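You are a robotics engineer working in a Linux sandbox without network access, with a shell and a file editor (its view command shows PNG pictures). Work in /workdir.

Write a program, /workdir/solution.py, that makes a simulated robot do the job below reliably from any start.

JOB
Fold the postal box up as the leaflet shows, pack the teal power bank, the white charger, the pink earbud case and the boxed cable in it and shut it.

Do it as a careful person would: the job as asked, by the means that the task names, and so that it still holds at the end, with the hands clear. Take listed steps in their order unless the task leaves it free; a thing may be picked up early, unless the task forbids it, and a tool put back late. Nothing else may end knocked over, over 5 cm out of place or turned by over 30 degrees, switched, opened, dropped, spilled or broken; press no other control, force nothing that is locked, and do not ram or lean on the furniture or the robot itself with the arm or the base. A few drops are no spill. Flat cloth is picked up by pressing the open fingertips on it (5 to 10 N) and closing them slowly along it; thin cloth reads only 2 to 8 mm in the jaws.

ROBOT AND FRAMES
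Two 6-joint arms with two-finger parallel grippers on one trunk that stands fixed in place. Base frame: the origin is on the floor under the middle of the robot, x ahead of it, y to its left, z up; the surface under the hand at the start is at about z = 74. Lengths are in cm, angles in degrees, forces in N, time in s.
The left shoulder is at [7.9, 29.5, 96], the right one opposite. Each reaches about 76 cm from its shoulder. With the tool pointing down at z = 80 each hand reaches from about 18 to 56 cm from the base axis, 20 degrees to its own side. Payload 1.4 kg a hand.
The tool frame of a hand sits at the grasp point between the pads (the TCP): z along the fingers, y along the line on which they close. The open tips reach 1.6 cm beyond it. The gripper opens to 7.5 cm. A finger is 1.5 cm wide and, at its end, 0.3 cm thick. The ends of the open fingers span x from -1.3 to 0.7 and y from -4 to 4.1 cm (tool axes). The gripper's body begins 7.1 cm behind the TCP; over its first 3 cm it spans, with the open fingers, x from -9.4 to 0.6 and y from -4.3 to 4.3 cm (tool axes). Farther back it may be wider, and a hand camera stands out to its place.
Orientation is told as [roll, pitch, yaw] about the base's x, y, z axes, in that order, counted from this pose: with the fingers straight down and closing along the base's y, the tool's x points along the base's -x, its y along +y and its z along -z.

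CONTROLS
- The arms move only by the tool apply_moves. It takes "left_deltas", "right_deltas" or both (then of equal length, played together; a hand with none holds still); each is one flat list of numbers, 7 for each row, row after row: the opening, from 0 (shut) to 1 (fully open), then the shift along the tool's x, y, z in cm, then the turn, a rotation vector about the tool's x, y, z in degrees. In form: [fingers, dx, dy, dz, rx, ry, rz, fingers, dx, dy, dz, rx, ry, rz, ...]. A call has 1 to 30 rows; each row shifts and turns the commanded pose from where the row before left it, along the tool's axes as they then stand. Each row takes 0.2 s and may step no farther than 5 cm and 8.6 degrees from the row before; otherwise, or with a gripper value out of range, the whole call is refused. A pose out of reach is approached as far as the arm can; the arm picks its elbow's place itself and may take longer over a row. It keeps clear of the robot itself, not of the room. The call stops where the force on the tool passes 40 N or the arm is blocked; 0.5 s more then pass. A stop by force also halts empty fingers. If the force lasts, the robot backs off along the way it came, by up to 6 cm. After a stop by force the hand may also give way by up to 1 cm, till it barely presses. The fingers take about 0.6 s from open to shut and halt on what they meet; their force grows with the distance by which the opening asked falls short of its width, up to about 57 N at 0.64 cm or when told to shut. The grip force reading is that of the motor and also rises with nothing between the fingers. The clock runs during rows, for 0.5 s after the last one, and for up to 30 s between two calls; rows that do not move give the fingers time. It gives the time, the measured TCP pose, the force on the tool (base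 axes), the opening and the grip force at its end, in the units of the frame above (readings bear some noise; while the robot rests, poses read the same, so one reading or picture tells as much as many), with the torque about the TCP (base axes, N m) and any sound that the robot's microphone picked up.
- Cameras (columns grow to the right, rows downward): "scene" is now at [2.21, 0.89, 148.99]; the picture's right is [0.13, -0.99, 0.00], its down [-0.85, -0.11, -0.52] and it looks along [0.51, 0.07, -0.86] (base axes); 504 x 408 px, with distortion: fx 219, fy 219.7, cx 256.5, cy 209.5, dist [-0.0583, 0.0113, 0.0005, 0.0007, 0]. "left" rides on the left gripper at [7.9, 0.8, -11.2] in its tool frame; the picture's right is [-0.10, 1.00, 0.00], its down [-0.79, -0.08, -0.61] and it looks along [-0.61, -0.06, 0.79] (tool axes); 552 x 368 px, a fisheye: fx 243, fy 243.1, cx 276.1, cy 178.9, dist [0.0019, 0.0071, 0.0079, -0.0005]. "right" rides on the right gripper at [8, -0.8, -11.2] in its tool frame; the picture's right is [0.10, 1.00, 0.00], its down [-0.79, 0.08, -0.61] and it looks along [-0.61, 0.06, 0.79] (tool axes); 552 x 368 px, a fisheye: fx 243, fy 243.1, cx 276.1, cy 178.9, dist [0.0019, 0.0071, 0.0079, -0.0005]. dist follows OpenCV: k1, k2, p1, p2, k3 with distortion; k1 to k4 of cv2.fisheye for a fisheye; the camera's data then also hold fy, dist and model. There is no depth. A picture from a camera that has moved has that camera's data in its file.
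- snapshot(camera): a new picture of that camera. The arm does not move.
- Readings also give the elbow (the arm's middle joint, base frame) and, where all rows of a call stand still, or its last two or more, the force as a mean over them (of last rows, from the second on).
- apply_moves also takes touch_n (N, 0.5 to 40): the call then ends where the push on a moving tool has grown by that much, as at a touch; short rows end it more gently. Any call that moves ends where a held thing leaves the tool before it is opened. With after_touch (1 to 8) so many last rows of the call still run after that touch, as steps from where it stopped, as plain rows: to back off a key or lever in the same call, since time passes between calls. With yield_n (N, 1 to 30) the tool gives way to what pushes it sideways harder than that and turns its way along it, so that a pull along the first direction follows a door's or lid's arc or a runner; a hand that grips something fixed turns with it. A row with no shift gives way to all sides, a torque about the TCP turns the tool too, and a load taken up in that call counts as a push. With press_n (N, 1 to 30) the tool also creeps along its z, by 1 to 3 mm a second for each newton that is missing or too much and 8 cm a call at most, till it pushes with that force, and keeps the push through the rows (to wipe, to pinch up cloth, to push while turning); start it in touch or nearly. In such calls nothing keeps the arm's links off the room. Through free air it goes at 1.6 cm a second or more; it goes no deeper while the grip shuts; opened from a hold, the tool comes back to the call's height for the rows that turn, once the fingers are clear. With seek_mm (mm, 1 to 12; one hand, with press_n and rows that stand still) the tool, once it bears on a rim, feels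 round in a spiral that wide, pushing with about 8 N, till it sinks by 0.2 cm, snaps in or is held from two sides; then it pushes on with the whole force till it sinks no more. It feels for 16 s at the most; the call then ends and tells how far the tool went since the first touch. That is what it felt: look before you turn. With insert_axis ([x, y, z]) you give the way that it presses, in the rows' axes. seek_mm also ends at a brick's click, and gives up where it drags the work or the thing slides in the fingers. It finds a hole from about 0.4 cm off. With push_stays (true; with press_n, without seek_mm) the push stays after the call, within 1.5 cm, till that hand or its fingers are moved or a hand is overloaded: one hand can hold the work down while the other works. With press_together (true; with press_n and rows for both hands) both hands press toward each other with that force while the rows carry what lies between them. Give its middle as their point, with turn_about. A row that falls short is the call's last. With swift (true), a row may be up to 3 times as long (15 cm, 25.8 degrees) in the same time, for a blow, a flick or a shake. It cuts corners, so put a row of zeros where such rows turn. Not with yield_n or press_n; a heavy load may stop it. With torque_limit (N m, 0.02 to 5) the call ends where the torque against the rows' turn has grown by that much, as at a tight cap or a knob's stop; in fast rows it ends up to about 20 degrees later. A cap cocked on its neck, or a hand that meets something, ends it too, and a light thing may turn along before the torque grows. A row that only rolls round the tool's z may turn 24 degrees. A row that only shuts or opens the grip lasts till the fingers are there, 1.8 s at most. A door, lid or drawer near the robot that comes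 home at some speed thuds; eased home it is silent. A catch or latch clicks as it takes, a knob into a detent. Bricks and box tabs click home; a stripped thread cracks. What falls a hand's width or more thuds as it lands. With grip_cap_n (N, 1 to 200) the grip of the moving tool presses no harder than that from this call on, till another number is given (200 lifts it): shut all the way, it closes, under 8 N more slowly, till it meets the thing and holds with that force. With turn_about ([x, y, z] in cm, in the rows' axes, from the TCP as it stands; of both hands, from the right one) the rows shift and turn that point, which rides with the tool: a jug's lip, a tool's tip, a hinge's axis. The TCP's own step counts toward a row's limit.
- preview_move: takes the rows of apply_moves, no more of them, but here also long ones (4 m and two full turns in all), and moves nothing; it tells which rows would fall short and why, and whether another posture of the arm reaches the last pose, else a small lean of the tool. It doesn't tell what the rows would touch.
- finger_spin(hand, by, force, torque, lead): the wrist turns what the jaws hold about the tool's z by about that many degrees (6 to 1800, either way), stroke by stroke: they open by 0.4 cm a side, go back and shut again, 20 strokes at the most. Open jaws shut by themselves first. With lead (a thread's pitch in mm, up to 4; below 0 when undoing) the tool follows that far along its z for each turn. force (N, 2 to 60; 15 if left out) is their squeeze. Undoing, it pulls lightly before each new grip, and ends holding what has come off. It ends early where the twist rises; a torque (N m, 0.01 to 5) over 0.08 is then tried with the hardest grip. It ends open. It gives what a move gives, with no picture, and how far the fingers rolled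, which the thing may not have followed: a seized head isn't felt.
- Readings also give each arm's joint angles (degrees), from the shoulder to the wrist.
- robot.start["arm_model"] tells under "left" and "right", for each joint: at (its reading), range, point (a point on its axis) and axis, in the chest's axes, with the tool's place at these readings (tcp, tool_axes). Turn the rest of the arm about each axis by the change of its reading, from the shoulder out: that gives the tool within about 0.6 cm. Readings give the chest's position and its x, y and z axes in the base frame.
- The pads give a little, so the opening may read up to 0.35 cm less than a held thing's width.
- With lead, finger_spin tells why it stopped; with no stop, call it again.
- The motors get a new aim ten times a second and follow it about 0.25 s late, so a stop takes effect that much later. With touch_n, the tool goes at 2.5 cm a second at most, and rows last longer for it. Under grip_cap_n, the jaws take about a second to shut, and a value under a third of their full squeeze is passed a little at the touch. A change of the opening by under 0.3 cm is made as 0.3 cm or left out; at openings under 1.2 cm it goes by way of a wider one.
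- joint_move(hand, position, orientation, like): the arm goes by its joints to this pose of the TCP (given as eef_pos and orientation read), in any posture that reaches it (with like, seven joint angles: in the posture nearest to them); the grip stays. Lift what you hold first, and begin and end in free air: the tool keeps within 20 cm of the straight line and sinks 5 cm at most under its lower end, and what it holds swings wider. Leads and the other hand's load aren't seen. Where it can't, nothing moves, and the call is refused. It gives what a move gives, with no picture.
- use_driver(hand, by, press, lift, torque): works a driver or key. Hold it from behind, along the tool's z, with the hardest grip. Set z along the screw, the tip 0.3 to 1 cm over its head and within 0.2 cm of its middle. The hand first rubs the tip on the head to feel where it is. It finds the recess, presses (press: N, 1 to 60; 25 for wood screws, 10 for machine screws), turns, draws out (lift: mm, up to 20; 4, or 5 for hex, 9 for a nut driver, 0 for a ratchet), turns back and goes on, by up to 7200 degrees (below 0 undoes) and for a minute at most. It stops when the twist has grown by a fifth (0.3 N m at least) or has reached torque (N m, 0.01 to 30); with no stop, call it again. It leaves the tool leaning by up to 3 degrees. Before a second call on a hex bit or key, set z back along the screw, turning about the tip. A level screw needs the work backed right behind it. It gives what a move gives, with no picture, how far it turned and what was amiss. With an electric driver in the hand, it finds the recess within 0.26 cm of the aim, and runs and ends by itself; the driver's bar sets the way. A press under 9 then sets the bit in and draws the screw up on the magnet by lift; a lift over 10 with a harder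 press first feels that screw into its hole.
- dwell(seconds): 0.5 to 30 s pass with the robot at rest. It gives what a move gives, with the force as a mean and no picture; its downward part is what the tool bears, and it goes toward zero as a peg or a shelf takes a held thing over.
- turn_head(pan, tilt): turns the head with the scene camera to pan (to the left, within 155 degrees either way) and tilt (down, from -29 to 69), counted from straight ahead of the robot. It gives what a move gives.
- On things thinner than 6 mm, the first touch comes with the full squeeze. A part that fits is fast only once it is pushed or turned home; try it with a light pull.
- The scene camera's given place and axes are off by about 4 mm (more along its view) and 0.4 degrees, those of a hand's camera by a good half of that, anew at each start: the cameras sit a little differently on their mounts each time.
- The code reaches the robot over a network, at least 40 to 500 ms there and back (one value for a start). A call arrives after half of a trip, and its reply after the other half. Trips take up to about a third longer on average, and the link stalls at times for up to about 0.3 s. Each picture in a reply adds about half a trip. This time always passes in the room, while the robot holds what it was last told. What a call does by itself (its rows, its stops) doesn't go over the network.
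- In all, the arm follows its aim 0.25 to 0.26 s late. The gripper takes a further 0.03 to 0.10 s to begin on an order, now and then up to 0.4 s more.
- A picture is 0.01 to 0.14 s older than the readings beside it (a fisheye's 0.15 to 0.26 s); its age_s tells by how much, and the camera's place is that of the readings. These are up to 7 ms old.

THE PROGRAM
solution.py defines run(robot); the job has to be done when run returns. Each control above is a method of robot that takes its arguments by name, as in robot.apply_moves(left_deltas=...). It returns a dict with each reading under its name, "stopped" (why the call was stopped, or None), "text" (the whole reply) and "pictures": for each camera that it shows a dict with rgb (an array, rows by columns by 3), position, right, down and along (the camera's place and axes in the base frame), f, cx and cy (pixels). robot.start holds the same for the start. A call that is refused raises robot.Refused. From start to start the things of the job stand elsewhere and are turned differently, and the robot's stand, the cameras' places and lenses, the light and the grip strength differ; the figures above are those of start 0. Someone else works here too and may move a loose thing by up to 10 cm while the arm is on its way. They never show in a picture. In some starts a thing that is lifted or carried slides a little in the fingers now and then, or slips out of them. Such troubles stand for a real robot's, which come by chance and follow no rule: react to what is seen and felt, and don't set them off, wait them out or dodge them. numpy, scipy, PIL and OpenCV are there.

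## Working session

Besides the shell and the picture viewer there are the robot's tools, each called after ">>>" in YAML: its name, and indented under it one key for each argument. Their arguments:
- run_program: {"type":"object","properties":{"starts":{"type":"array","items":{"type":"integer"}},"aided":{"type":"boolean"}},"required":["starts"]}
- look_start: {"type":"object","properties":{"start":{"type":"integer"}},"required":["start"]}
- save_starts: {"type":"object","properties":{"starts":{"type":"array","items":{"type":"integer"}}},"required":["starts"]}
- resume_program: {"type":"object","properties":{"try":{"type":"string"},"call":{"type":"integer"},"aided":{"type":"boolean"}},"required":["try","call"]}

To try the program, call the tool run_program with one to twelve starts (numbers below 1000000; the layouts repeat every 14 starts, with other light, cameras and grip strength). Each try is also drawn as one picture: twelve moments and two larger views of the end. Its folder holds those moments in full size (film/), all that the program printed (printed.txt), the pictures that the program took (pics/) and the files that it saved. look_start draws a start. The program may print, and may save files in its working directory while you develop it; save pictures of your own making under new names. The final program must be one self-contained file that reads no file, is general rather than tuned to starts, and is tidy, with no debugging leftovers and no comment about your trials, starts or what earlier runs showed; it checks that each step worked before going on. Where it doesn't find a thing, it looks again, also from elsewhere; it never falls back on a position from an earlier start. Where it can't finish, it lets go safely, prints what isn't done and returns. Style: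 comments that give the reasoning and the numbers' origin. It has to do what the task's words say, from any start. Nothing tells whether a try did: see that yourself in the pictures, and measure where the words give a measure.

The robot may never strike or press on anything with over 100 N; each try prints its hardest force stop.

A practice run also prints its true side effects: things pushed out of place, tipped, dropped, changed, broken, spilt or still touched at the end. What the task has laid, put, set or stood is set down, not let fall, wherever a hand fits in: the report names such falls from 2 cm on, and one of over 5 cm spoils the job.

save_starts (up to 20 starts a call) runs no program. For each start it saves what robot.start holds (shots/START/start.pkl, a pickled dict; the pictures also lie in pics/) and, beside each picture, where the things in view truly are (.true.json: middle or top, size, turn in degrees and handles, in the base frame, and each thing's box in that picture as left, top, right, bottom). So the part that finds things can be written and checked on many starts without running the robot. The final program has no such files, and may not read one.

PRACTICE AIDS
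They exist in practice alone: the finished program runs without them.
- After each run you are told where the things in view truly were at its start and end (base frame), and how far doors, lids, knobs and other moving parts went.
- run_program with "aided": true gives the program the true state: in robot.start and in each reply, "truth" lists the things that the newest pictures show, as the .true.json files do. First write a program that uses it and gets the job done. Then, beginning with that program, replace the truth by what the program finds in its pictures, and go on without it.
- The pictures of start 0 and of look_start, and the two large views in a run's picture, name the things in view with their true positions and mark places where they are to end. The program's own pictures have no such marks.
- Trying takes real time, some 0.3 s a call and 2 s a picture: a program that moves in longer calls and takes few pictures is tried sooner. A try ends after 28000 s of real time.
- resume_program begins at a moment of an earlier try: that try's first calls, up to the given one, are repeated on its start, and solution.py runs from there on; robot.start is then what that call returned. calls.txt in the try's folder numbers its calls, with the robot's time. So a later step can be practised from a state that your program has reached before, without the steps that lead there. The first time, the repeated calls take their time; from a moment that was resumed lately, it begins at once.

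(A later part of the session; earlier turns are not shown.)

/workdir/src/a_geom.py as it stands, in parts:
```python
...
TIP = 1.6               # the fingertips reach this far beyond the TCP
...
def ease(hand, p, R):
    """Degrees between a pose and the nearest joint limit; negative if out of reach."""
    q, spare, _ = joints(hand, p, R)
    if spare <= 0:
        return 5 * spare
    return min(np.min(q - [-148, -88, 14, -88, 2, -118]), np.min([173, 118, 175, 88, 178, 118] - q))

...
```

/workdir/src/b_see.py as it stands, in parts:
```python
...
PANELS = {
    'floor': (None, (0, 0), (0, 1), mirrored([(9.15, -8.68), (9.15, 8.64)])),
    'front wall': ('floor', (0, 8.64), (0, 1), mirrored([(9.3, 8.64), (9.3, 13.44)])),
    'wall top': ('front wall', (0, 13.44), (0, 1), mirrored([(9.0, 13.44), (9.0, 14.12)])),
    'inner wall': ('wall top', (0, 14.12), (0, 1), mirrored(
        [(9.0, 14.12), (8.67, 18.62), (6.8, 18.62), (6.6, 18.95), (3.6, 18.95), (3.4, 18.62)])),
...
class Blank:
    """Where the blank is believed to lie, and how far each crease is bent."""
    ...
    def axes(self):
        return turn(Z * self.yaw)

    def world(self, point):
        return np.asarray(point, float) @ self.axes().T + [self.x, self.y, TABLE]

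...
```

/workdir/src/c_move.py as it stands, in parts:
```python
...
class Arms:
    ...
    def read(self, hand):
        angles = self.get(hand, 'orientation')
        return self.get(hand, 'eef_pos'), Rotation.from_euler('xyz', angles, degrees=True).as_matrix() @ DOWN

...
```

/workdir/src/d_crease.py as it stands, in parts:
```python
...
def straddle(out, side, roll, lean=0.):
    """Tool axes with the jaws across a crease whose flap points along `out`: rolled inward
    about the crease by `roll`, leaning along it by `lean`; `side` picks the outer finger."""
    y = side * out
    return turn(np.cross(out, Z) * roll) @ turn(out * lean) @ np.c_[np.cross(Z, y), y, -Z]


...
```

```bash
cd /workdir; cat src/c_move.py src/d_crease.py src/y_dev.py; cat tmp/e.py
```

```text
# ---------------------------------------------------------------- the arms

class Trouble(Exception):
    """A step that could not be done."""


class Arms:
    """Moves the hands to true poses. The readings come from the motors and are some degrees
    off, so each hand carries a correction that its camera keeps up to date."""

    def __init__(self, robot):
        self.robot, self.reply = robot, dict(robot.start)
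        self.aimed = {hand: self.read(hand) for hand in SHOULDER}
        self.opening = {hand: min(self.get(hand, 'gripper_width'), SPAN) for hand in SHOULDER}
        self.skew = {hand: np.zeros(3) for hand in SHOULDER}     # in the arm's upright plane
        self.slip = {hand: np.zeros(3) for hand in SHOULDER}
        self.mounts = {hand: [] for hand in SHOULDER}

    def get(self, hand, reading):
        return np.array(self.reply[f'{hand}_{reading}'], float)

    def read(self, hand):
        angles = self.get(hand, 'orientation')
        return self.get(hand, 'eef_pos'), Rotation.from_euler('xyz', angles, degrees=True).as_matrix() @ DOWN

    @staticmethod
    def plane(hand, p, R):
        w = wrist(hand, p, R)
        return turn(Z * np.degrees(np.arctan2(w[1], w[0])))

    def true(self, hand, pose=None):
        p, R = pose or self.read(hand)
        return p + self.slip[hand], turn(self.plane(hand, p, R) @ self.skew[hand]) @ R

    def goal(self, hand):
        """The true pose that the hand was last sent to."""
        return self.true(hand, self.aimed[hand])

    def tip(self, hand):
        p, R = self.true(hand)
        return p + TIP * R[:, 2]

    def view(self, hand):
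        self.reply.update(self.robot.dwell(seconds=0.5))    # the picture is older than its pose
        picture = self.robot.snapshot(camera=hand)['pictures'][hand]
        tool = self.read(hand)
        view = View(picture, tool, self.get(hand, 'gripper_width'),
                    self.plane(hand, *tool) @ self.skew[hand], self.slip[hand])
        mount = view.find_mount() if view.opening > SPAN - 0.2 else None
        if mount is not None:
            self.mounts[hand].append(mount)
        if self.mounts[hand]:
            view.mount = np.median(self.mounts[hand], axis=0)
        return view

    def learn(self, hand, view):
        self.skew[hand], self.slip[hand] = self.plane(hand, *view.tool).T @ view.skew, view.slip.copy()

    def move(self, paths, step=4.5, angle=8.3, still=0, **options):
        """Play lists of (position, axes, opening) waypoints, one list a hand. Gives None,
        or why the move ended early."""
        rows = {hand: [] for hand in paths}
        for k in range(max(map(len, paths.values()))):
            legs, count = {}, 1
            for hand, path in paths.items():
                p, R, opening = path[min(k, len(path) - 1)]
                # the gripper ignores or rounds up changes under 0.3 cm
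                if opening is not None and (abs(opening - self.opening[hand]) > 0.305 or opening == 0):
                    self.opening[hand] = float(np.clip(opening, 0, SPAN))
                R = turn(-self.plane(hand, p, R) @ self.skew[hand]) @ R
                legs[hand] = p - self.slip[hand] - self.aimed[hand][0], turn_of(self.aimed[hand][1].T @ R)
                count = max(count, int(np.ceil(np.linalg.norm(legs[hand][0]) / step - 1e-6)),
                            int(np.ceil(np.linalg.norm(legs[hand][1]) / angle - 1e-6)))
            for hand, (shift, spin) in legs.items():
                for _ in range(count):
                    p, R = self.aimed[hand]
                    rows[hand].append([self.opening[hand] / SPAN, *(R.T @ shift / count), *(spin / count)])
                    self.aimed[hand] = p + shift / count, R @ turn(spin / count)
        for hand in paths:
            rows[hand] += [[self.opening[hand] / SPAN, 0, 0, 0, 0, 0, 0]] * still
        for first in range(0, len(rows[hand]), 30):
            deltas = {hand + '_deltas': [float(x) for row in rows[hand][first:first + 30] for x in row] for hand in rows}
            self.reply.update(self.robot.apply_moves(**deltas, **options))
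            record(self, paths)  #D
            short = [line for line in self.reply['text'].split('\n') if 'out of reach' in line]
            if self.reply['stopped'] or short:
                # the robot now counts its rows from where the hands have got to
                for hand in paths:
                    self.aimed[hand] = self.read(hand)
                log('   STOP', (self.reply['stopped'] or short[0]).replace('the force on the tool changed by as much as was asked', 'touch')[:150]) if 'as much as' not in str(self.reply['stopped']) else 0  #D
                return self.reply['stopped'] or short[0]
        return None

    def shift(self, hand, by, opening=None, **options):
        p, R = self.goal(hand)
        return self.move({hand: [(p + by, R, opening)]}, **options)

    def route(self, hand, p, R, opening, clear):
        """Waypoints to a pose that keep the fingertips `clear` cm over the table on the way."""
        p0, R0 = self.goal(hand)
        rise = [max(0., TABLE + clear - (q + TIP * S[:, 2])[2]) * Z for q, S in ((p0, R0), (p, R))]
        path = [(p0 + rise[0], R0, None)]
        rolls = [joints(hand, q, S)[0][5] for q, S in ((p0, R0), (p, R))]
        if abs(rolls[0] - rolls[1]) > 100:
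            # the shortest turn might run into the last joint's stop
            middle = (p0 + rise[0] + p + rise[1]) / 2
            spin = np.mean(rolls) * (-1 if hand == 'right' else 1)
            path.append((middle, self.plane(hand, middle, DOWN) @ turn(Z * spin) @ DOWN, opening))
        return path + [(p + rise[1], R, opening), (p, R, opening)]

    def travel(self, hand, p, R, opening, clear=9.):
        return self.move({hand: self.route(hand, p, R, opening, clear)})

# ---------------------------------------------------------------- creasing
# Card springs back by about half, so a flap that has to stand upright is first folded nearly
# flat. One hand does that: its inner finger holds the card down behind the crease, its outer
# finger takes the flap's edge, and the hand rolls inward while the jaws close.

def springs_back_to(peak):
    """Where a crease comes to rest after a bend to `peak` degrees (measured on this card)."""
    return max(0., 0.57 * (peak - 10))


def straddle(out, side, roll, lean=0.):
    """Tool axes with the jaws across a crease whose flap points along `out`: rolled inward
    about the crease by `roll`, leaning along it by `lean`; `side` picks the outer finger."""
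    y = side * out
    return turn(np.cross(out, Z) * roll) @ turn(out * lean) @ np.c_[np.cross(Z, y), y, -Z]


def chord(radius, angle, inset):
    """Length and slope of the line from the inner fingertip to a point on the flap's outer face."""
    x = radius * cos(angle) + CARD / 2 * sin(angle) + inset
    z = radius * sin(angle) - CARD / 2 * (1 + cos(angle))
    return np.hypot(x, z), np.degrees(np.arctan2(z, x))


def folding(length, inset, end, most_roll):
    """(flap angle, roll, opening) steps in which the outer finger slides along the flap and
    folds it over: first its pad bears on the edge, then its tip on the flap's face."""
    steps = []
    for angle in np.arange(40, end + 0.5):
        size, slope = chord(length, angle, inset)
        roll = min(most_roll, chord(0.62 * length, max(angle, 115), inset)[1])
        if angle - roll < 90:
            steps.append((angle, roll, size * cos(slope - roll)))
        elif size * cos(slope - roll) > 0.4 and inset * sin(roll) > 1.3 * sin(angle - roll) or angle > 160 and steps[-1][0] == angle - 1:
            steps.append((angle, roll, (inset * sin(angle) + CARD / 2 * (1 + cos(angle))) / sin(angle - roll)))
        else:
            break       # the edge would meet the inner finger, or the lever gets too short
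    return steps


# Flaps that are creased on the table: the point of the crease where the hand works, the
# flap's length, which finger is the outer one, and how far it is bent in the end.
FLAPS = {'near side': ((-9.15, -2), 4.85, 1, 165), 'far side': ((9.15, -2), 4.85, 1, 165),
         'near wing': ((-8.74, -23), 3.96, 1, 175), 'far wing': ((8.74, -23), 3.96, 1, 175),
         'tuck': ((0, -29.8), 4.1, -1, 170)}


class Job:
    def __init__(self, robot):
        self.robot, self.arms, self.blank = robot, Arms(robot), None

    def find_blank(self):
        view = View(self.robot.snapshot(camera='scene')['pictures']['scene'])
        if self.blank is None:
            blank, _ = search(view, Blank(43, -13, 0), 16, range(-30, 31, 3))
        else:
            blank, _ = search(view, self.blank, 12, range(-12, 13, 4))
        self.blank, share = fit(view, blank, reaches=(5, 3, 3))
        seen('scene', view, self.blank, share)  #D

    def look(self, hand, loose=None, first=False):
        """Place the blank afresh, as the hand's own camera sees it."""
        view = self.arms.view(hand)
        if first:
            blank, share = fit(view, self.blank, loose, 0.6, 0.5, 4., (28, 20, 14, 9, 5, 3, 3))
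        else:
            near, _ = search(view, self.blank, 4, (-4, 0, 4))
            blank, share = fit(view, near, loose, reaches=(20, 14, 9, 5, 3, 3))
        seen(hand, view, blank, share, loose)  #D
        self.blank = blank
        self.arms.learn(hand, view)
        return share

    def press(self, hand, place, force):
        """Come down on the pose `place(depth, force)` and trim the depth till the force is right."""
        arms, depth = self.arms, 0.
        arms.move({hand: [place(-1, 0)]}, step=1.5)
        arms.move({hand: [place(0, 0), place(0, 0.7 * force)]}, step=0.3)
        for _ in range(7):
            felt = arms.get(hand, 'ft_force')[2]
            if abs(felt - force) < 3:
                break
            depth += float(np.clip((force - felt) / 45, -0.4, 0.4))
            arms.move({hand: [place(depth, force)]})
        return depth

    def stroke(self, name, hand='right'):
        """Bend one flap further, with one hand."""
        arms, out = self.arms, np.array([*PANELS[name][2], 0.])
        axis, (crease, length, side, peak) = np.cross(out, Z), FLAPS[name]
        start = max(self.blank.bent[name], 0.)
        height, reach = length * sin(start), length * cos(start) + CARD / 2 * sin(start)
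        # A closing step that makes the inner finger skid shakes the edge off a little. While
        # the edge is at the very tip, the stroke must get by on one squeeze: close to the
        # crease, where the span from the inner finger to the edge hardly changes.
        low = height < 0.85
        inset = 1.3 if low else min(7.0 - reach, length + 0.5)
        opening = min(SPAN, inset + reach + 0.6 + start / 60)
        roll = np.degrees((np.clip(height - 0.9, 0, 0.8) - CARD) / opening)
        inner, depth = 0.5 if height < 0.9 else 1., 0.

        def place(sink, push):
            """The pose with the inner fingertip `sink` into the card, pushing down with `push`."""
            R = self.blank.axes() @ straddle(out, side, roll)
            heel = np.array([0, -side * (opening / 2 + 0.28), TIP])
            spot = self.blank.world(np.array([*crease, CARD - sink]) - out * (inset + 0.28))
            load = spot + R[:, 1] * side * opening * (1 - inner)
            return (*pushing(hand, spot - R @ heel, R, load, -Z * push), opening)

        def bear(push, before):
            """Go to the present pose; `before` is the push that should be felt now."""
            nonlocal depth
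            depth += np.clip((before - arms.get(hand, 'ft_force')[2]) / 45, -0.3, 0.3)
            if arms.move({hand: [place(depth, push)]}, angle=8.5):
                raise Trouble('the hand was stopped')
            self.robot.snapshot(camera=hand); NOTE.append(f"r{roll:.0f}:{tell(name)} g{arms.get(hand, 'grip_force'):.0f} w{arms.get(hand, 'gripper_width'):.1f} N{arms.get(hand, 'ft_force')[2]:.0f};")  #D
            return arms.get(hand, 'grip_force')

        most_roll = max(r for r in (20, 24, 28, 32, 36) if r == 20 or ease(hand, *self.pose_of(name, r, inset)) > 6)
        arms.travel(hand, *place(-height - 1.5, 0), clear=height + 1.5)
        depth = self.press(hand, place, 17)
        NOTE[:] = [f'{name} from {start:.1f} d{inset:.1f} z{depth:.1f}']  #D
        if height < 0.5:
            stride, last = 1.2, 0
            for _ in range(7):
                push, twist = (self.blank.axes().T @ arms.get(hand, k) for k in ('ft_force', 'ft_torque'))
                share = 0.5 - (100 * twist @ axis - TIP * push @ out) / (max(push[2], 5) * opening)
                if 0.25 < share < 0.8:
                    break
                way = 1 if share < 0.5 else -1
                stride /= 2 if way == -last or 0.1 < share < 0.9 else 1
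                roll, last = roll + way * stride, way
                depth += np.radians(way * stride) * opening / 2
                bear(17, 17)
                NOTE[-1] = f'({roll:.1f})'  #D
        angle, path = start, []
        try:
            if start < 55:
                # take the edge under a light load, then squeeze: fingers that skid fast kick the arm
                bear(7, 17)
                opening = min(opening - 0.31, reach + inset - 0.05)
                squeeze = bear(7, 7)
                force = 17 if low else 24
                bear(force, arms.get(hand, 'ft_force')[2])
                for _ in range(4):
                    if squeeze > 9:
                        break
                    opening -= 0.31
                    squeeze = bear(force, force)
                if start < 30:
                    inset = arms.get(hand, 'gripper_width') + squeeze / 200 - reach
                size, slope = chord(length, start, inset)
                on_pad, inner = size * sin(slope - roll), 1.
                while roll < most_roll and angle - roll < 65 and opening > 3:
                    if squeeze > 3.5:
                        roll = min(most_roll, roll + (6 if squeeze > 9 else 3.5))
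                    elif low:
                        break
                    else:
                        opening -= 0.31
                    squeeze, force = bear(24, force), 24
                    if squeeze > 1.5:
                        angle = max(a for a in np.arange(start, 130) for size, slope in [chord(length, a, inset)]
                                    if a == start or size * sin(slope - roll) < on_pad)
            if angle - roll > 42:
                for step in folding(length, inset, peak, most_roll):
                    if step[0] > angle and (step[2] < opening - 0.31 or abs(step[1] - roll) > 7 and step[0] > 120 or step[0] == peak):
                        roll += np.clip(step[1] - roll, -8, 8)
                        opening = step[2] if step[2] < opening - 0.31 else opening
                        squeeze = bear(20, 20)
                        if squeeze > 18 and step[0] - roll < 70:
                            break
                        angle = step[0]
                        path.append(place(depth, 8))
        except Trouble as trouble:
            NOTE.append(str(trouble))  #D
        self.blank.bent[name] = max(start, springs_back_to(angle))
        # let the flap come back between the jaws, then leave along the fingers
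        path = path[::-3][:max(0, int(angle - 110) // 20)] + [place(depth, 0)]
        roll, opening = min(roll, most_roll), SPAN
        roll = max(roll, 20.) if angle > 100 else roll
        path += [place(0, 0), place(-length - 1, 0)]
        arms.move({hand: path}, step=2.5)
        log(*NOTE, f'peak {angle:.0f}')  #D

    def pose_of(self, name, roll, inset):
        out, (crease, _, side, _) = np.array([*PANELS[name][2], 0.]), FLAPS[name]
        R = self.blank.axes() @ straddle(out, side, roll)
        return self.blank.world(np.array([*crease, 0]) - out * inset) - R @ [0, -side * 2, TIP], R

    def inspect(self, name, hand='right', spread=8.):
        """Look at a flap from the inside, where its edge stands out against the table."""
        out, (crease, length, side, _) = np.array([*PANELS[name][2], 0.]), FLAPS[name]
        R = self.blank.axes() @ straddle(out, side, 0)
        inward = max(self.blank.bent[name], 0) / 12
        self.arms.travel(hand, self.blank.world(np.array([*crease, 8.5]) - out * (inward - 1)), R, SPAN, clear=6.5)
        return self.look(hand, {name: spread})

    def crease(self, name, enough):
        self.inspect(name, spread=0.1)
        for _ in range(8):
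            if self.blank.bent[name] >= enough:
                return
            self.stroke(name)
            self.inspect(name, spread=0.1)
            log(f'      -> {tell(name)} expected {self.blank.bent[name]:.0f}'); self.blank.bent[name] = TRUTH[tname(name)]['now']  #D



np.set_printoptions(suppress=True, linewidth=200)
TRUTH = {}; DEV = {'n': 0, 'draw': True, 'quiet': False}
LAST = [None]
def log(*a):
    if a[0] == "   STOP" and LAST[0] == a[1][:60]: return
    LAST[0] = a[1][:60] if a[0] == "   STOP" else None
    print(*a)
def tname(n):
    return {'tuck': 'lid flap', 'floor': ''}.get(n, n.replace('near', 'right').replace('far', 'left').replace('wing', 'lid wing'))
def tell(*names):
    return ','.join(f"{TRUTH[tname(n)]['now']:.0f}" if tname(n) in TRUTH else '?' for n in names)
def tall(tag=''):
    b = TRUTH.get('postal box')
    log('  ', tag, b and (b['centre'], round(b['yaw'] % 360 - 180), b['tilt']), {n: round(TRUTH[tname(n)]['now']) for n in PANELS if tname(n) in TRUTH and abs(TRUTH[tname(n)]['now']) > 1})
class Spy:
    def __init__(s, r): s.r = r; s.start = r.start; s.Refused = r.Refused; s.take(r.start); s.calls = 0
    def take(s, rd):
        tr = rd.get('truth') or []
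        for t in tr['things'] if isinstance(tr, dict) else tr: TRUTH[t['name'].replace('postal box ', '')] = t
        for l in rd.get('text', '').split('\n'):
            if 'sound' in l or 'click' in l or 'thud' in l: log('   HEARD', l[:100])
        return rd
    def __getattr__(s, k):
        def f(**kw):
            s.calls += 1
            return s.take(getattr(s.r, k)(**kw))
        return f
def drawn(view, blank):
    im = view.rgb[:, :, ::-1].astype(np.uint8).copy()
    for p, _, _ in blank.rims():
        for q in view.project(p):
            if abs(q).max() < 2000: cv2.circle(im, (int(round(q[0])), int(round(q[1]))), 0, (255, 120, 0), -1)
    keep, face, uv, ac, wd = marks(view, blank); miss, found = match(view, uv, ac, wd, 3)
    for q, m, f in zip(uv, miss, found): cv2.circle(im, (int(round(q[0])), int(round(q[1]))), 1, (0, 255, 0) if f and abs(m) < 1.5 else (0, 0, 255), -1)
    return im
def seen(cam, view, blank, share, loose=None):
    import pickle
    DEV['n'] += 1; b = TRUTH.get('postal box')
    err = (np.array([blank.x, blank.y, blank.yaw]) - [*b['centre'][:2], b['yaw'] % 360 - 180]).round(1) if b else ''
    if not DEV['quiet'] or share < 0.6:
        log(f"  v{DEV['n']} {cam[0]} {share:.2f} at {blank.x:.1f},{blank.y:.1f},{blank.yaw:.0f} err{err}", *([view.skew.round(1), view.slip.round(1)] if view.tool else []),
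            *[f'{n} {blank.bent[n]:.0f}/{tell(n)}' for n in loose or {}])
    if DEV['draw']:
        cv2.imwrite(f"v{DEV['n']:03d}.jpg", drawn(view, blank))
        pickle.dump(dict(picture=view.picture, tool=view.tool, opening=view.opening, skew=view.skew, slip=view.slip, mount=view.mount, blank=vars(blank), loose=loose,
                         truth={n: TRUTH[tname(n)]['now'] for n in PANELS if tname(n) in TRUTH}, box=b), open(f"v{DEV['n']:03d}.pkl", 'wb'))
def from_truth(job):
    for c in ('scene', 'left', 'right'): job.robot.snapshot(camera=c)
    b = TRUTH['postal box']
    job.blank = Blank(*b['centre'][:2], b['yaw'] % 360 - 180, {n: TRUTH[tname(n)]['now'] if tname(n) in TRUTH else 0. for n in PANELS})

def probe(job, hand, name, crease, L, side):
    if not DEV.get('probe'): return ''
    a = job.arms; v = a.view(hand); th = TRUTH[tname(name)]['now']; out = np.array([*PANELS[name][2], 0.])
    B = Blank(job.blank.x, job.blank.y, job.blank.yaw, {n: TRUTH[tname(n)]['now'] if tname(n) in TRUTH else 0. for n in PANELS})
    B, _ = search(v, B, 3, (0,)); B, sh = fit(v, B, None, skew=2.5, reaches=(14, 9, 5, 3, 3)); DEV['n'] += 1
    p, R = v.tool[0] + v.slip, turn(v.skew) @ v.tool[1]; w = v.opening
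    two = lambda q: np.array([(B.local(q) - [*crease, 0]) @ out, B.local(q)[2]])
    A, Bt = two(p + R @ [0, -side * w / 2, TIP]), two(p + R @ [0, side * w / 2, TIP]); e = unit(Bt - A)
    E = np.array([L * cos(th) + .135 * sin(th), .135 + L * sin(th) - .135 * cos(th)]) - Bt
    rd = np.degrees(np.arcsin(side * a.true(hand)[1][2, 1])); cm = np.degrees(np.arcsin(side * a.goal(hand)[1][2, 1]))
    lag = B.axes().T @ (a.read(hand)[0] - a.aimed[hand][0])
    return f"\n        p{DEV['n']} {sh:.2f} th{th:.0f} A{A.round(2)} roll {np.degrees(np.arctan2(e[1], e[0])):.1f} read {rd:.1f} cmd {cm:.1f} edge pen {E @ e:.2f} up {E @ [-e[1], e[0]]:.2f} lag {lag @ out:.2f},{lag[2]:.2f} box {B.x:.2f}"
REC = []
def record(a, hands):
    for h in hands:
        if not a.reply['stopped']: REC.append((h, a.aimed[h], a.read(h), a.get(h, 'joint angles'), a.get(h, 'ft_force'), a.get(h, 'ft_torque')))
def dump():
    import pickle; pickle.dump(REC, open('rec.pkl', 'wb'))
NOTE = []
def run(robot):
    job = Job(Spy(robot)); job.find_blank(); job.look('right', first=True); DEV.update(quiet=True)
    for n in ('near wing', 'near side'):
        job.crease(n, 84)
    tall()
```

```bash
cd /workdir; head -c 6000 runs/044_start0/printed.txt; ls runs | tail -5; ls runs/044_start0
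```

```text
  v1 s 0.88 at 41.7,-12.8,-4 err[-0.4  0.1 -0.1]
  v2 r 0.98 at 42.5,-13.7,-4 err[ 0.4 -0.8 -0. ] [ 2.3 -4.2 -2.5] [-0.2  0.2  0.1]
near wing from 0.0 d1.3 z0.1 (-1.4) (-2.0) (-2.6) (-2.3) (-2.5) (-2.6) (-2.7) r-3:0 g0 w5.9 N4; r-3:2 g3 w5.2 N9; r-3:2 g2 w5.2 N15; r-3:2 g16 w5.2 N19; r3:10 g14 w5.2 N25; r9:18 g11 w5.1 N25; r15:26 g7 w5.1 N23; r19:31 g4 w5.0 N26; r22:35 g2 w5.0 N25; peak 33
      -> 12 expected 13
   STOP stopped in row 1 (right hand): the held thing left the tool; the commanded pose is now the measured one
near wing from 12.4 d3.1 z-0.1 r-2:12 g0 w7.5 N7; r-2:13 g1 w7.0 N5; r-2:13 g1 w7.0 N23; r-2:13 g15 w6.9 N21; r4:24 g9 w6.8 N26; r7:31 g4 w6.8 N26; r11:35 g1 w6.7 N24; r11:35 g12 w6.5 N25; r17:45 g1 w6.3 N22; r17:45 g9 w6.2 N25; r20:51 g1 w6.0 N26; r20:52 g8 w5.9 N24; r24:57 g0 w5.8 N25; r24:57 g7 w5.6 N24; r27:62 g0 w5.4 N22; r27:61 g6 w5.2 N23; r31:66 g0 w5.1 N23; r31:63 g5 w4.9 N22; r34:68 g0 w4.8 N22; r34:61 g4 w4.3 N20; r36:63 g2 w4.3 N21; r36:60 g4 w4.1 N17; the hand was stopped peak 103
      -> 35 expected 53
   STOP stopped in row 1 (right hand): the held thing left the tool; the commanded pose is now the measured one
near wing from 34.9 d3.7 z-0.2 r4:35 g0 w7.5 N8; r4:36 g1 w7.0 N6; r4:36 g2 w7.0 N23; r4:37 g11 w6.8 N25; r10:48 g0 w6.6 N25; r10:49 g10 w6.5 N23; r16:58 g0 w6.3 N24; r16:59 g8 w6.1 N25; r20:64 g0 w5.9 N24; r20:64 g8 w5.8 N24; r23:70 g0 w5.6 N22; r23:71 g6 w5.4 N25; r27:75 g0 w5.3 N23; r27:75 g6 w5.1 N24; r30:80 g0 w4.9 N23; r30:80 g0 w4.9 N24; r30:76 g6 w4.6 N22; r34:81 g0 w4.4 N23; r34:79 g5 w4.2 N20; r36:76 g2 w3.9 N14; the hand was stopped peak 114
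      -> 42 expected 59
near wing from 41.7 d4.0 z0.0 r4:42 g0 w7.5 N16; r4:42 g0 w7.0 N8; r4:43 g0 w7.0 N24; r4:48 g2 w6.7 N23; r4:55 g1 w6.3 N25; r4:59 g0 w6.0 N25; r4:64 g0 w5.7 N24; r4:68 g1 w5.4 N25; r4:73 g0 w5.1 N24; r4:78 g1 w4.8 N21; r4:82 g1 w4.5 N22; r4:86 g1 w4.2 N23; r4:91 g5 w4.0 N23; r8:95 g4 w4.0 N24; r8:99 g17 w3.9 N26; r14:107 g9 w3.7 N24; r17:109 g6 w3.7 N25; r21:111 g4 w3.6 N24; r24:113 g1 w3.6 N25; r24:119 g4 w3.4 N23; r32:121 g1 w3.3 N21; r36:128 g0 w2.9 N22; r35:134 g1 w2.6 N21; r33:141 g0 w2.2 N20; r27:150 g0 w1.9 N19; r19:157 g0 w1.9 N20; r14:153 g19 w1.8 N23; r8:147 g19 w1.8 N28; peak 175
      -> 88 expected 94
near side from 0.0 d1.3 z-0.5 (-1.1) (0.1) (-0.5) (-1.1) r-1:0 g0 w6.8 N10; r-1:1 g5 w6.2 N6; r-1:1 g4 w6.2 N14; r-1:2 g9 w5.9 N16; r-1:2 g16 w5.8 N16; r5:9 g14 w5.8 N24; r11:16 g11 w5.7 N23; r17:24 g8 w5.7 N24; r20:28 g6 w5.6 N24; r24:33 g4 w5.6 N24; peak 30
      -> 11 expected 11
   STOP right hand out of reach, approached as far as the arm can: row 6 (row 6: joint 4 at its end (1 is at the shoulder); short by 1.0 cm and 0.0 degrees)
near side from 10.7 d2.2 z-0.4 r-2:9 g0 w7.5 N9; r-2:9 g0 w7.0 N4; r-2:9 g0 w7.0 N22; r-2:9 g8 w6.8 N26; r-2:10 g14 w6.5 N24; r4:17 g11 w6.5 N21; r10:26 g6 w6.4 N23; r13:30 g3 w6.3 N24; r13:31 g12 w6.3 N25; r19:39 g6 w6.2 N23; r23:44 g1 w6.1 N23; r23:42 g3 w5.8 N24; r23:42 g9 w5.6 N22; r26:46 g5 w5.5 N21; r30:51 g1 w5.5 N22; r30:46 g1 w5.1 N22; r30:44 g4 w4.9 N21; r32:46 g4 w4.8 N22; peak 57
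      -> 22 expected 27
   STOP right hand out of reach, approached as far as the arm can: row 4 (row 4: joint 4 at its end (1 is at the shoulder); short by 0.6 cm and 0.0 degrees)
near side from 22.4 d2.5 z0.2 r4:22 g0 w7.5 N7; r4:23 g2 w7.0 N9; r4:23 g2 w7.0 N23; r4:24 g9 w6.8 N24; r10:32 g2 w6.7 N23; r10:32 g10 w6.6 N23; r16:42 g2 w6.4 N25; r16:41 g6 w6.1 N24; r20:45 g2 w6.0 N24; r20:46 g8 w5.9 N25; r23:50 g4 w5.8 N24; r27:55 g0 w5.7 N23; r27:54 g6 w5.5 N22; r30:59 g2 w5.4 N23; r30:58 g6 w5.2 N23; r32:60 g4 w5.2 N23; peak 63
   STOP right hand out of reach, approached as far as the arm can: row 1 (row 1: joint 4 at its end (1 is at the shoulder); short by 1.9 cm and 0.0 degrees)
      -> 30 expected 30
   STOP right hand out of reach, approached as far as the arm can: row 5 (row 5: joint 4 at its end (1 is at the shoulder); short by 1.0 cm and 0.0 degrees)
near side from 30.3 d2.7 z0.7 r4:30 g0 w7.5 N10; r4:30 g0 w6.9 N7; r4:30 g0 w6.9 N23; r4:31 g4 w6.7 N24; r4:32 g8 w6.4 N22; r4:32 g8 w6.2 N22; r4:34 g3 w5.7 N23; r4:34 g14 w5.6 N24; r10:42 g7 w5.5 N21; r14:46 g3 w5.5 N23; r14:46 g4 w5.1 N24; r17:50 g1 w5.1 N22; r17:50 g7 w4.9 N24; r21:54 g3 w4.8 N24; r21:51 g2 w4.5 N21; r21:50 g7 w4.3 N22; r24:54 g5 w4.3 N21; r28:58 g5 w4.3 N22; r28:58 g4 w4.2 N21; peak 69
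      -> 30 expected 34
   STOP right hand out of reach, approached as far as the arm can: row 4 (row 4: joint 4 at its end (1 is at the shoulder); short by 1.1 cm and 0.0 degrees)
near side from 30.5 d2.8 z0.3 r4:30 g0 w7.5 N8; r4:32 g4 w7.0 N7; r4:31 g4 w7.0 N21; r4:32 g7 w6.7 N22; r4:33 g9 w6.5 N24; r4:34 g10 w6.2 N23; r10:42 g2 w6.0 N23; r10:43 g9 w5.9 N26; r16:51 g1 w5.7 N21; r16:51 g7 w5.5 N21; r20:56 g2 w5.4 N22; r20:56 g7 w5.3 N22; r23:60 g2 w5.2 N20; r23:58 g4 w4.9 N22; r27:61 g1 w4.8 N22; r27:61 g5 w4.6 N22; r28:62 g4 w4.6 N24; peak 70
   STOP right hand out of reach, approached as far as the arm can: row 1 (row 1: joint 4 at its end (1 is at the shoulder); short by 0.9 cm and 0.0 degrees)
      -> 33 expected 34
   STOP right hand out of reach, approached as far as the arm can: row 2 (row 2: joint 4 at its end (1 is at the shoulder); short by 0.8 cm and 2.0 degrees)
near side from 32.8 d2.9 z0.7 r4:33 g0 w7.5 N7; r4:33 g0 w6.9 N8; r4:33 g0 w6.9 N22; r4:33 g8 w6.8 N25; r4:34 g6 w6.5 N24; r4:35 g10 w6.2 N22; r10:43 g1 w6.1 N22; r10:44 g4 w5.8 N20; r14:48 g0 w5.7 N22; r14:49 g8 w5.5 N23; r17:54 g4 w5.5 N23; r17:53 g5 w5.1 N21; r21:57 g0 w5.0 N22; r21:57 g6 w4.9 N22; r24:61 g2 w4.8 N22; r24:60 g6 w4.6 N22; r28:64 g4 w4.6 N22; r28:64 g3 w4.5 N21; r28:61 g5 w4.2 N19; r28:61 g11 w4.0 N20; r28:62 g21 w3.9 N20; r28:67 g16 w3.2 N24; r28:68 g16 w3.2 N24; r28:70 g21 w2.9 N24; r28:76 g14 w2.3 N27; peak 134
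   STOP stopped in row 2 (right hand): the force on the tool passed its limit at 40 N (the readings are from after the stop); the commanded pose is now the me
      -> 41 expected 71
   S040_start0
041_start0
042_start0
043_start0
044_start0
calls.txt
film
film.png
pics
printed.txt
solution.py
v001.jpg
v001.pkl
v002.jpg
v002.pkl
v003.jpg
v003.pkl
v004.jpg
v004.pkl
v005.jpg
v005.pkl
v006.jpg
v006.pkl
v007.jpg
v007.pkl
v008.jpg
v008.pkl
v009.jpg
v009.pkl
v010.jpg
v010.pkl
v011.jpg
v011.pkl
v012.jpg
v012.pkl
v013.jpg
v013.pkl
v014.jpg
v014.pkl
v015.jpg
v015.pkl
v016.jpg
v016.pkl
```

View /workdir/start0/pics/000_scene.png

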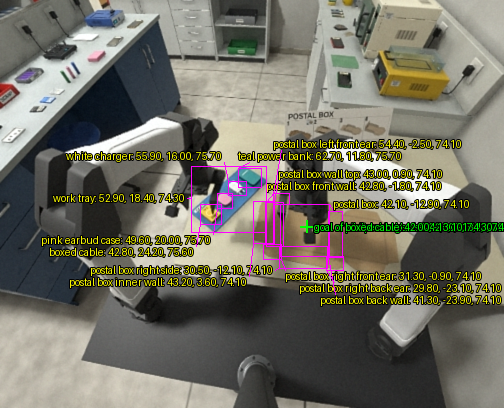

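```bash
cd /workdir; grep -l grip_cap runs/*/solution.py | tr '\n' ' '; echo; grep -h grip_cap runs/*/solution.py | sort | uniq -c | sort -rn | head -12; ls pics shots/0 shots/0/pics; cat shots/0/pics/*scene*.true.json | head -c 2500
```

```text
runs/013_start0/solution.py runs/014_start0/solution.py runs/015_start0/solution.py runs/016_start0/solution.py runs/017_start0/solution.py runs/021_start0/solution.py runs/022_start0/solution.py runs/023_start0/solution.py runs/025_start0/solution.py runs/026_start0/solution.py runs/027_start0/solution.py runs/028_start0/solution.py runs/030_start0/solution.py runs/031_start0/solution.py runs/031_start4/solution.py runs/031_start9/solution.py runs/034_start0/solution.py 
      3     if mode=='cap': b.move(**{h:(*b.cmd[h],0.)},grip_cap_n=cap,still=3); out+=say('cap'); w=rd('gripper_width')
      3     b.move(right=(*b.cmd['right'],0.0),grip_cap_n=9,still=8); st('squeeze')
      3     b.move(**{h:[(*at(5,lean),w0/7.5),at(1.4,lean)]},grip_cap_n=200)
      2     b.move(**{h:[(*at(6,lean),w0/7.5),at(1.2,lean)]},grip_cap_n=200)
      2     b.move(**{h:(*b.cmd[h],0.)},grip_cap_n=7,still=3); st('squeeze')
      2             b.move(**{h:[(*b.W(a,R,fin(x)),x/7.5) for x in np.linspace(w1,w2,5)[1:]]},grip_cap_n=25); st(f'close{w2:.2f}')
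      1     if mode=='cap': b.move(**{h:(*b.cmd[h],0.)},grip_cap_n=cap,still=3)
      1     else: b.move(**{h:(*b.cmd[h],(w-0.3)/7.5)},grip_cap_n=200,still=3)
      1     b.move(right=[(*b.W([-15,-4,7],R),0),b.W([-14,-4,2],R)],grip_cap_n=200)
      1     b.move(right=[(*b.W([-15,-4,7],R),0),b.W([-14,-4,1.6],R)],grip_cap_n=200); st('down')
      1     b.move(right=[(*b.W([-15,-3,7],R),0),b.W([-14,-3,2.6],R)],grip_cap_n=200); st('down')
      1     b.move(right=[(*b.W([-15,-2,7],R),0),b.W([-14,-2,2.6],R)],grip_cap_n=200); st('down')
pics:

shots/0:
pics
start.pkl

shots/0/pics:
000_left.json
000_left.png
000_left.true.json
000_right.json
000_right.png
000_right.true.json
000_scene.json
000_scene.png
000_scene.true.json
{"time_s": 0.0, "things": [{"name": "postal box", "centre": [42.1, -12.9, 74.1], "size": [18.3, 17.3, 0.3], "yaw": 176.0, "tilt": 0, "foot_top_z": [74.0, 74.3], "box": [280, 204, 329, 256]}, {"name": "teal power bank", "centre": [62.7, 11.8, 75.7], "size": [5.6, 9.2, 2.0], "yaw": 148.0, "tilt": 0, "foot_top_z": [74.7, 76.7], "box": [238, 168, 261, 187]}, {"name": "postal box inside", "top": [42.0, -13.1, 74.3], "size": [15.6, 13.6], "yaw": 176.0}, {"name": "white charger", "centre": [55.9, 16.0, 75.7], "size": [3.6, 7.4, 2.0], "yaw": 148.0, "tilt": 0, "foot_top_z": [74.7, 76.7], "box": [228, 181, 246, 195]}, {"name": "pink earbud case", "centre": [49.6, 20.0, 75.7], "size": [4.4, 5.6, 2.1], "yaw": 148.0, "tilt": 0, "foot_top_z": [74.7, 76.8], "box": [217, 193, 232, 208]}, {"name": "boxed cable", "centre": [42.8, 24.2, 75.6], "size": [4.8, 7.0, 1.8], "yaw": 148.0, "tilt": 0, "foot_top_z": [74.7, 76.5], "box": [200, 204, 221, 224]}, {"name": "postal box right side", "centre": [30.5, -12.1, 74.1], "moves": "turns", "axis": [0.07, 1.0, 0.0], "pivot": [32.9, -12.2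, 74.1], "now": 0.0, "shut_open": [90.0, 0.0], "box": [279, 246, 327, 268]}, {"name": "postal box right front ear", "centre": [31.3, -0.9, 74.1], "handles": [[31.9, 1.4, 74.1]], "moves": "turns", "axis": [1.0, -0.07, 0.0], "pivot": [31.1, -3.8, 74.1], "now": -0.0, "shut_open": [90.0, 0.0], "box": [263, 244, 281, 259]}, {"name": "postal box front wall", "centre": [42.8, -1.8, 74.1], "moves": "turns", "axis": [1.0, -0.07, 0.0], "pivot": [42.7, -4.3, 74.1], "now": -0.0, "shut_open": [90.0, 0.0], "box": [266, 202, 283, 246]}, {"name": "postal box wall top", "centre": [43.0, 0.9, 74.1], "moves": "turns", "axis": [1.0, -0.07, 0.0], "pivot": [43.0, 0.5, 74.1], "now": -0.0, "shut_open": [90.0, 0.0], "box": [265, 202, 274, 243]}, {"name": "postal box inner wall", "centre": [43.2, 3.6, 74.1], "handles": [[43.3, 5.1, 74.1]], "moves": "turns", "axis": [1.0, -0.07, 0.0], "pivot": [43.1, 1.2, 74.1], "now": 0.0, "shut_open": [90.0, 0.0], "box": [253, 201, 273, 243]}, {"name": "postal box right back ear", "centre": [29.8, -23.1, 74.1], "handles": [[30.0, -25.1, 74.1]], "moves": "turns", "axis": [-1.0, 0.07, 0.0], "pivot": [29.9, -20.4, 74.1], "now": 0.0, "shut_open": [90.0, 0.0], "box": [326, 256, 343, 270]}, {"name": "postal box back wall", "centre": [41.3, -23.9, 74.1], "moves": "turns", "axis": [-1.0, 0.07, 0.0], "pivot": [41.4, -21.5, 74.1], "now": -0.0, "shut_open": [90.0, 0.0], "box": [328, 211, 342, 257]}, {"na
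```

```bash
cd /workdir; for r in 017 021 030 034; do echo == $r; head -c 1300 runs/${r}_start0/printed.txt; echo; done; grep -n -B12 -A14 "mode=='cap'" runs/030_start0/solution.py | cut -c1-220 | head -60
```

```text
== 017
press [-13.7  -0.1   0.3] F [-6.2, 5.3, 26.5] w 7.45 0.0 a 5.8 [41.4, -13.4]
squeeze [-13.5  -0.2   0.2] F [-5.7, 4.4, 26.6] w 7.16 11.1 a 5.4 [41.5, -13.4]
lean10 [-13.5  -0.2   1.7] F [-3.9, 5.0, 26.5] w 7.07 7.8 a 16.6 [41.5, -13.4]
lean20 [-13.1  -0.1   2.9] F [0.3, 5.3, 28.4] w 6.91 4.6 a 31.1 [41.5, -13.4]
lean30 [-12.3   0.    4.1] F [5.4, 5.1, 27.4] w 6.53 7.7 a 46.4 [41.5, -13.4]
lean40 [-11.7  -0.1   5. ] F [14.1, 5.2, 26.1] w 5.16 0.1 a 24.5 [40.4, -13.9]
!! reach  right -6.0
open [-13.   -0.2   6.8] F [0.0, 1.6, 2.3] w 7.45 0.0 a 24.5 [40.4, -14.1]
press t=68.6 | l cmd [5.  5.  0.2] tip [4.83 4.91 0.74] F [-0.6, 4.5, 15.3] w 0.0 
 t=69.7 | r cmd [-15.67  -3.57   0.01] tip [-15.67  -3.57   0.01] F [-0.8, -0.3, -0.1] w 0.0 stopped in row 3 (right hand): the force on the tool passed its limit at 40 N (the readings are from after the stop); the commanded pose is now the measured one
top70 [-11.   -5.8   2.8] F [-3.7, -1.8, -2.1] w 0.0 0.0 a 42.7 [41.3, -14.7]
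  back [-13.7  -5.    1.4] F [0.9, 0.2, 0.9] w 0.0 0.1 a 25.1 [41.4, -14.7]
  wait 25.1
top95 [-8.5 -5.1  3.5] F [-0.4, 0.1, 0.9] w 0.0 0.1 a 25.5 [41.4, -14.7]
  back [-14.2  -4.9   2.1] F [0.3, 0.3, 0.2] w 0.0 0.1 a 25.5 [41.4, -14.7]
  wait 25.5
top120 [-7.3 -5.1  3. ] F [-0.6, -0.2, 0.7] w 0.0 0.2 a 25.4 [41.4, -
== 021
edge [-10.8  -3.3   1.3] F [-0.2, 0.2, 0.8] w 3.0 a 24.5 [40.4, -14.2]
close [-10.8  -3.4   1.4] F [0.1, 0.2, -1.0] w 1.92 a 29.6 [40.5, -14.3]
close [-10.7  -3.6   1.8] F [-1.2, 0.6, -1.1] w 1.08 a 37.9 [40.7, -14.5]
close [-9.9 -3.6  2.5] F [0.1, -0.4, -1.0] w 0.24 a 53.8 [40.7, -14.6]
roll75 [-9.3 -3.6  3. ] F [-4.7, 1.1, 9.5] w 0.24 a 70.4 [40.7, -14.6]
roll90 [-8.7 -3.5  3.4] F [-3.2, -0.2, 19.2] w 0.24 a 85.4 [40.7, -14.6]
roll105 [-8.1 -3.4  3.6] F [2.1, 3.7, 21.8] w 0.24 a 100.1 [40.7, -14.7]
open [-8.4 -3.5  2.8] F [0.1, -0.2, 0.6] w 6.78 a 52.7 [40.8, -14.7]
up [-8.2 -3.3  3.8] F [0.2, -0.3, -1.5] w 6.78 a 48.4 [40.8, -14.7]
 t=91.1 | r cmd [-13.98  -4.    -0.07] tip [-13.98  -4.    -0.07] F [-1.6, -0.3, 3.4] w 0.0 stopped in row 6 (right hand): the force on the tool passed its limit at 44 N (the readings are from after the stop); the commanded pose is now the measured one
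top120 [-8.3 -4.4  2.6] F [-1.0, 0.4, -0.8] w 0.0 a 64.2 [43.6, -14.9]
  rest 45.3 45.3
top135 [-8.2 -4.6  2.1] F [-3.4, -0.4, 2.6] w 0.0 a 34.3 [45.4, -15.0]
  rest 38.0 38.0
top150 [-7.7 -4.4  1.6] F [-3.2, -0.4, 3.1] w 0.0 a 19.7 [46.2, -15.0]
  rest 33.4 33.4
top165 [-7.5 -4.5  0.9] F [-2.8, -0.7, 2.0] w 0.0 a 14.2 [46.7, -15.0]
  rest 32.1 32.1
top180 [-7.3 -4.4  0.2] F [-3.6, -0.7, 3.1] w 0.0 a 
== 030
dragged t=11.1 | r cmd [-4.99 -6.35  6.76] tip [-5.   -6.78  6.57] F [0.4, 0.3, -0.9] w 0.0 
right side lean 1
   [sq a0.1 w6.05 g8 F21][8 a9.6 w5.94 g12 F21][3 a3.7 w5.97 g14 F23][open a1.1 w7.42 g0 F25]
   [sq a1.2 w5.97 g12 F21][9 a11.6 w5.94 g10 F21][18 a23.2 w5.86 g6 F24][20 a26.2 w5.83 g10 F22][8 a11.2 w5.91 g13 F25][open a9.9 w7.45 g0 F26]
   [sq a9.9 w5.91 g6 F21][9 a20.1 w5.72 g14 F21][18 a31.9 w5.62 g7 F22][27 a35.5 w4.48 g15 F19][36 a45.8 w4.48 g11 F20][16 a26.0 w4.46 g11 F23][open a13.3 w7.37 g0 F29]
left side lean -6
   [sq a0.2 w7.10 g11 F21][8 a11.0 w7.05 g8 F16][3 a5.0 w7.10 g10 F20][open a1.1 w7.48 g0 F20]
   [sq a1.2 w7.10 g10 F21][9 a12.7 w7.02 g7 F21][18 a0.1 w3.05 g1 F11][20 a0.1 w0.38 g0 F5][open a0.1 w7.45 g0 F20]
   [sq a0.0 w3.56 g7 F20][9 a0.1 w0.00 g13 F19][18 a0.1 w0.00 g13 F16][27 a0.1 w0.00 g13 F15][36 a0.1 w0.00 g12 F13][16 a0.1 w0.00 g12 F15][open a0.2 w7.42 g0 F20]
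right lid wing lean 2.5
   [sq a0.1 w6.75 g10 F20][8 a13.6 w6.67 g6 F18][3 a5.5 w6.72 g7 F24][open a1.1 w7.45 g0 F22]
   [sq a1.1 w6.56 g12 F20][9 a15.1 w6.48 g7 F21][18 a2.6 w4.40 g0 F19][open a2.7 w7.42 g0 F25]
   [sq a2.6 w6.53 g6 F19][9 a16.8 w6.16 g15 F24][18 a30.9 w5.86 g6 F20][27 a13.0 w3.65 g0 F17][open a13.0 w7.40 g0 F31]
left lid wing lean -6.0
   [sq a0.4 w7.02 g8 F20][8 a0.6
== 034
  v1 r 0.93 at 42.0,-13.8,-3 err[ 0.3 -0.7  0.1] [ 1.6 -4.5 -3. ] [-0.1  0.2  0. ]
  v2 r 0.85 at 42.3,-13.5,-3 err[ 0.6 -0.4  0.3] [ 2.7 -3.8 -3. ] [-0.1  0.2 -0.2] near side 13/14
near side from 12.8 d1.8 z0.7 [15 w6.08 g5 F4,19]
        p3 0.78 th15 A[-1.33  0.16] roll -0.8 read -0.2 cmd -0.7 edge pen -0.04 up 1.18 lag 0.20,0.87 box 42.33 23/6 [25 w5.78 g9 F2,19]
        p4 0.84 th25 A[-1.14  0.18] roll 6.7 read 7.2 cmd 6.4 edge pen 0.01 up 1.18 lag 0.29,0.93 box 42.31 33/13 [32 w5.37 g5 F-0,18]
        p5 0.91 th32 A[-0.71  0.36] roll 14.3 read 14.4 cmd 13.5 edge pen -0.08 up 0.98 lag 0.40,1.08 box 42.50 42/21 [26 w4.35 g10 F1,15]
        p6 0.82 th26 A[0.32 0.58] roll 23.2 read 22.9 cmd 20.7 edge pen 0.03 up -0.17 lag 0.65,1.29 box 42.84 52/28 [33 w4.35 g10 F-1,14]
        p7 0.59 th33 A[0.08 0.84] roll 29.9 read 30.0 cmd 27.9 edge pen 0.08 up -0.45 lag 0.76,1.53 box 42.67 60/34 [39 w4.35 g10 F-4,17]
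        p8 0.46 th39 A[-0.31  0.98] roll 38.4 read 36.2 cmd 33.8 edge pen 0.22 up -0.93 lag 0.80,1.85 box 42.43 -> 13 expect 28.6
  v9 r 0.70 at 42.5,-13.0,-4 err[-0.   0.5 -0.7] [ 2.1 -3.  -2.7] [-0.1  0.2  0.3] far side 1/6
far side from 1.2 d1.7 z1.5 (-2.1 0.97 19) (-3.3 0.20 18) (-2.7 0.97 21) (-3.0 0.46 18) [7 w6.56 g7 F0,20]
        p10 0.81 th7 A[-1.73  0.47] roll -1.1 re
```

```bash
cd /workdir; cat > tmp/r.py <<'EOF'
import sys; sys.path.insert(0,'.')
exec(open('src/a_geom.py').read()); exec(open('src/b_see.py').read()); exec(open('src/c_move.py').read()); exec(open('src/d_crease.py').read())
def most(B,name,crease,side,lean=0,inset=2.5,w=7.5):
    out=np.array([*PANELS[name][2],0.]); best=None
    for r in range(-4,62,2):
        R=B.axes()@straddle(out,side,r,lean); A=B.world(np.array([*crease,0.])-out*inset)
        e=min(ease('right',A-R@[0,-side*ww/2,TIP]+h*Z,R) for ww in (w,3) for h in (0,))
        if e<5: break
        best=r
    return best
for c in [(42,-13,-4),(38.5,-13,0),(38.5,-15,0),(38.5,-10,0),(36,-13,0),(45,-15,0),(40,-15,15),(40,-15,-15)]:
    B=Blank(*c); print(c)
    for name,cr in (('near side',(-9.15,-4)),('near side',(-9.15,4)),('far side',(9.15,-4)),('near wing',(-8.74,-23)),('far wing',(8.74,-23)),('tuck',(0,-29.8))):
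        print('   ',name,cr,{s:[most(B,name,cr,s,l) for l in (-15,0,15)] for s in (1,-1)})
EOF
python tmp/r.py | sed 's/None/-/g'
```

```text
(42, -13, -4)
    near side (-9.15, -4) {1: [44, 38, 32], -1: [48, -, -]}
    near side (-9.15, 4) {1: [42, 34, 24], -1: [-, -, -]}
    far side (9.15, -4) {1: [12, 60, 60], -1: [-, 60, 60]}
    near wing (-8.74, -23) {1: [42, 42, 44], -1: [42, 42, 42]}
    far wing (8.74, -23) {1: [60, 60, 60], -1: [60, 60, 60]}
    tuck (0, -29.8) {1: [-, -, -], -1: [60, 60, 60]}
(38.5, -13, 0)
    near side (-9.15, -4) {1: [48, 44, 38], -1: [52, 46, -]}
    near side (-9.15, 4) {1: [46, 38, 30], -1: [-, -, -]}
    far side (9.15, -4) {1: [60, 60, 60], -1: [60, 60, 60]}
    near wing (-8.74, -23) {1: [44, 46, 48], -1: [44, 46, 46]}
    far wing (8.74, -23) {1: [58, 60, 60], -1: [60, 58, 60]}
    tuck (0, -29.8) {1: [-, -, -], -1: [60, 60, 60]}
(38.5, -15, 0)
    near side (-9.15, -4) {1: [48, 44, 40], -1: [50, 46, -]}
    near side (-9.15, 4) {1: [46, 40, 32], -1: [-, -, -]}
    far side (9.15, -4) {1: [60, 60, 60], -1: [60, 60, 60]}
    near wing (-8.74, -23) {1: [42, 46, 50], -1: [42, 44, 46]}
    far wing (8.74, -23) {1: [58, 60, 60], -1: [60, 58, 60]}
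    tuck (0, -29.8) {1: [-, -, -], -1: [60, 60, 60]}
(38.5, -10, 0)
    near side (-9.15, -4) {1: [46, 42, 36], -1: [52, -, -]}
    near side (-9.15, 4) {1: [44, 36, 26], -1: [-, -, -]}
    far side (9.15, -4) {1: [0, 60, 60], -1: [60, 60, 60]}
    near wing (-8.74, -23) {1: [44, 46, 48], -1: [46, 46, 46]}
    far wing (8.74, -23) {1: [58, 60, 60], -1: [60, 58, 58]}
    tuck (0, -29.8) {1: [-, -, -], -1: [60, 60, 60]}
(36, -13, 0)
    near side (-9.15, -4) {1: [52, 48, 42], -1: [56, -, -]}
    near side (-9.15, 4) {1: [50, 42, 34], -1: [-, -, -]}
    far side (9.15, -4) {1: [16, 58, 56], -1: [60, 60, 60]}
    near wing (-8.74, -23) {1: [48, 50, 54], -1: [48, 50, 50]}
    far wing (8.74, -23) {1: [56, 60, 60], -1: [58, 56, 58]}
    tuck (0, -29.8) {1: [-, -, -], -1: [60, 60, 60]}
(45, -15, 0)
    near side (-9.15, -4) {1: [38, 34, 30], -1: [40, 36, -]}
    near side (-9.15, 4) {1: [36, 30, 22], -1: [40, -, -]}
    far side (9.15, -4) {1: [60, 60, 60], -1: [-, 60, 60]}
    near wing (-8.74, -23) {1: [34, 36, 38], -1: [32, 34, 36]}
    far wing (8.74, -23) {1: [60, 60, -], -1: [60, 60, 60]}
    tuck (0, -29.8) {1: [-, -, -], -1: [-, 60, 60]}
(40, -15, 15)
    near side (-9.15, -4) {1: [40, 40, 40], -1: [42, 40, 40]}
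    near side (-9.15, 4) {1: [40, 38, 34], -1: [44, 40, 36]}
    far side (9.15, -4) {1: [60, 60, 60], -1: [60, 60, 60]}
    near wing (-8.74, -23) {1: [-, -, 44], -1: [28, 34, 40]}
    far wing (8.74, -23) {1: [60, 60, -], -1: [60, 60, 2]}
    tuck (0, -29.8) {1: [-, -, -], -1: [-, 60, 60]}
(40, -15, -15)
    near side (-9.15, -4) {1: [52, 46, 38], -1: [-, -, -]}
    near side (-9.15, 4) {1: [50, 40, 26], -1: [-, -, -]}
    far side (9.15, -4) {1: [-, 6, 58], -1: [60, 60, 60]}
    near wing (-8.74, -23) {1: [52, 52, 52], -1: [52, 52, 52]}
    far wing (8.74, -23) {1: [54, 56, 60], -1: [60, 56, 54]}
    tuck (0, -29.8) {1: [-, -, -], -1: [60, 60, 60]}
```

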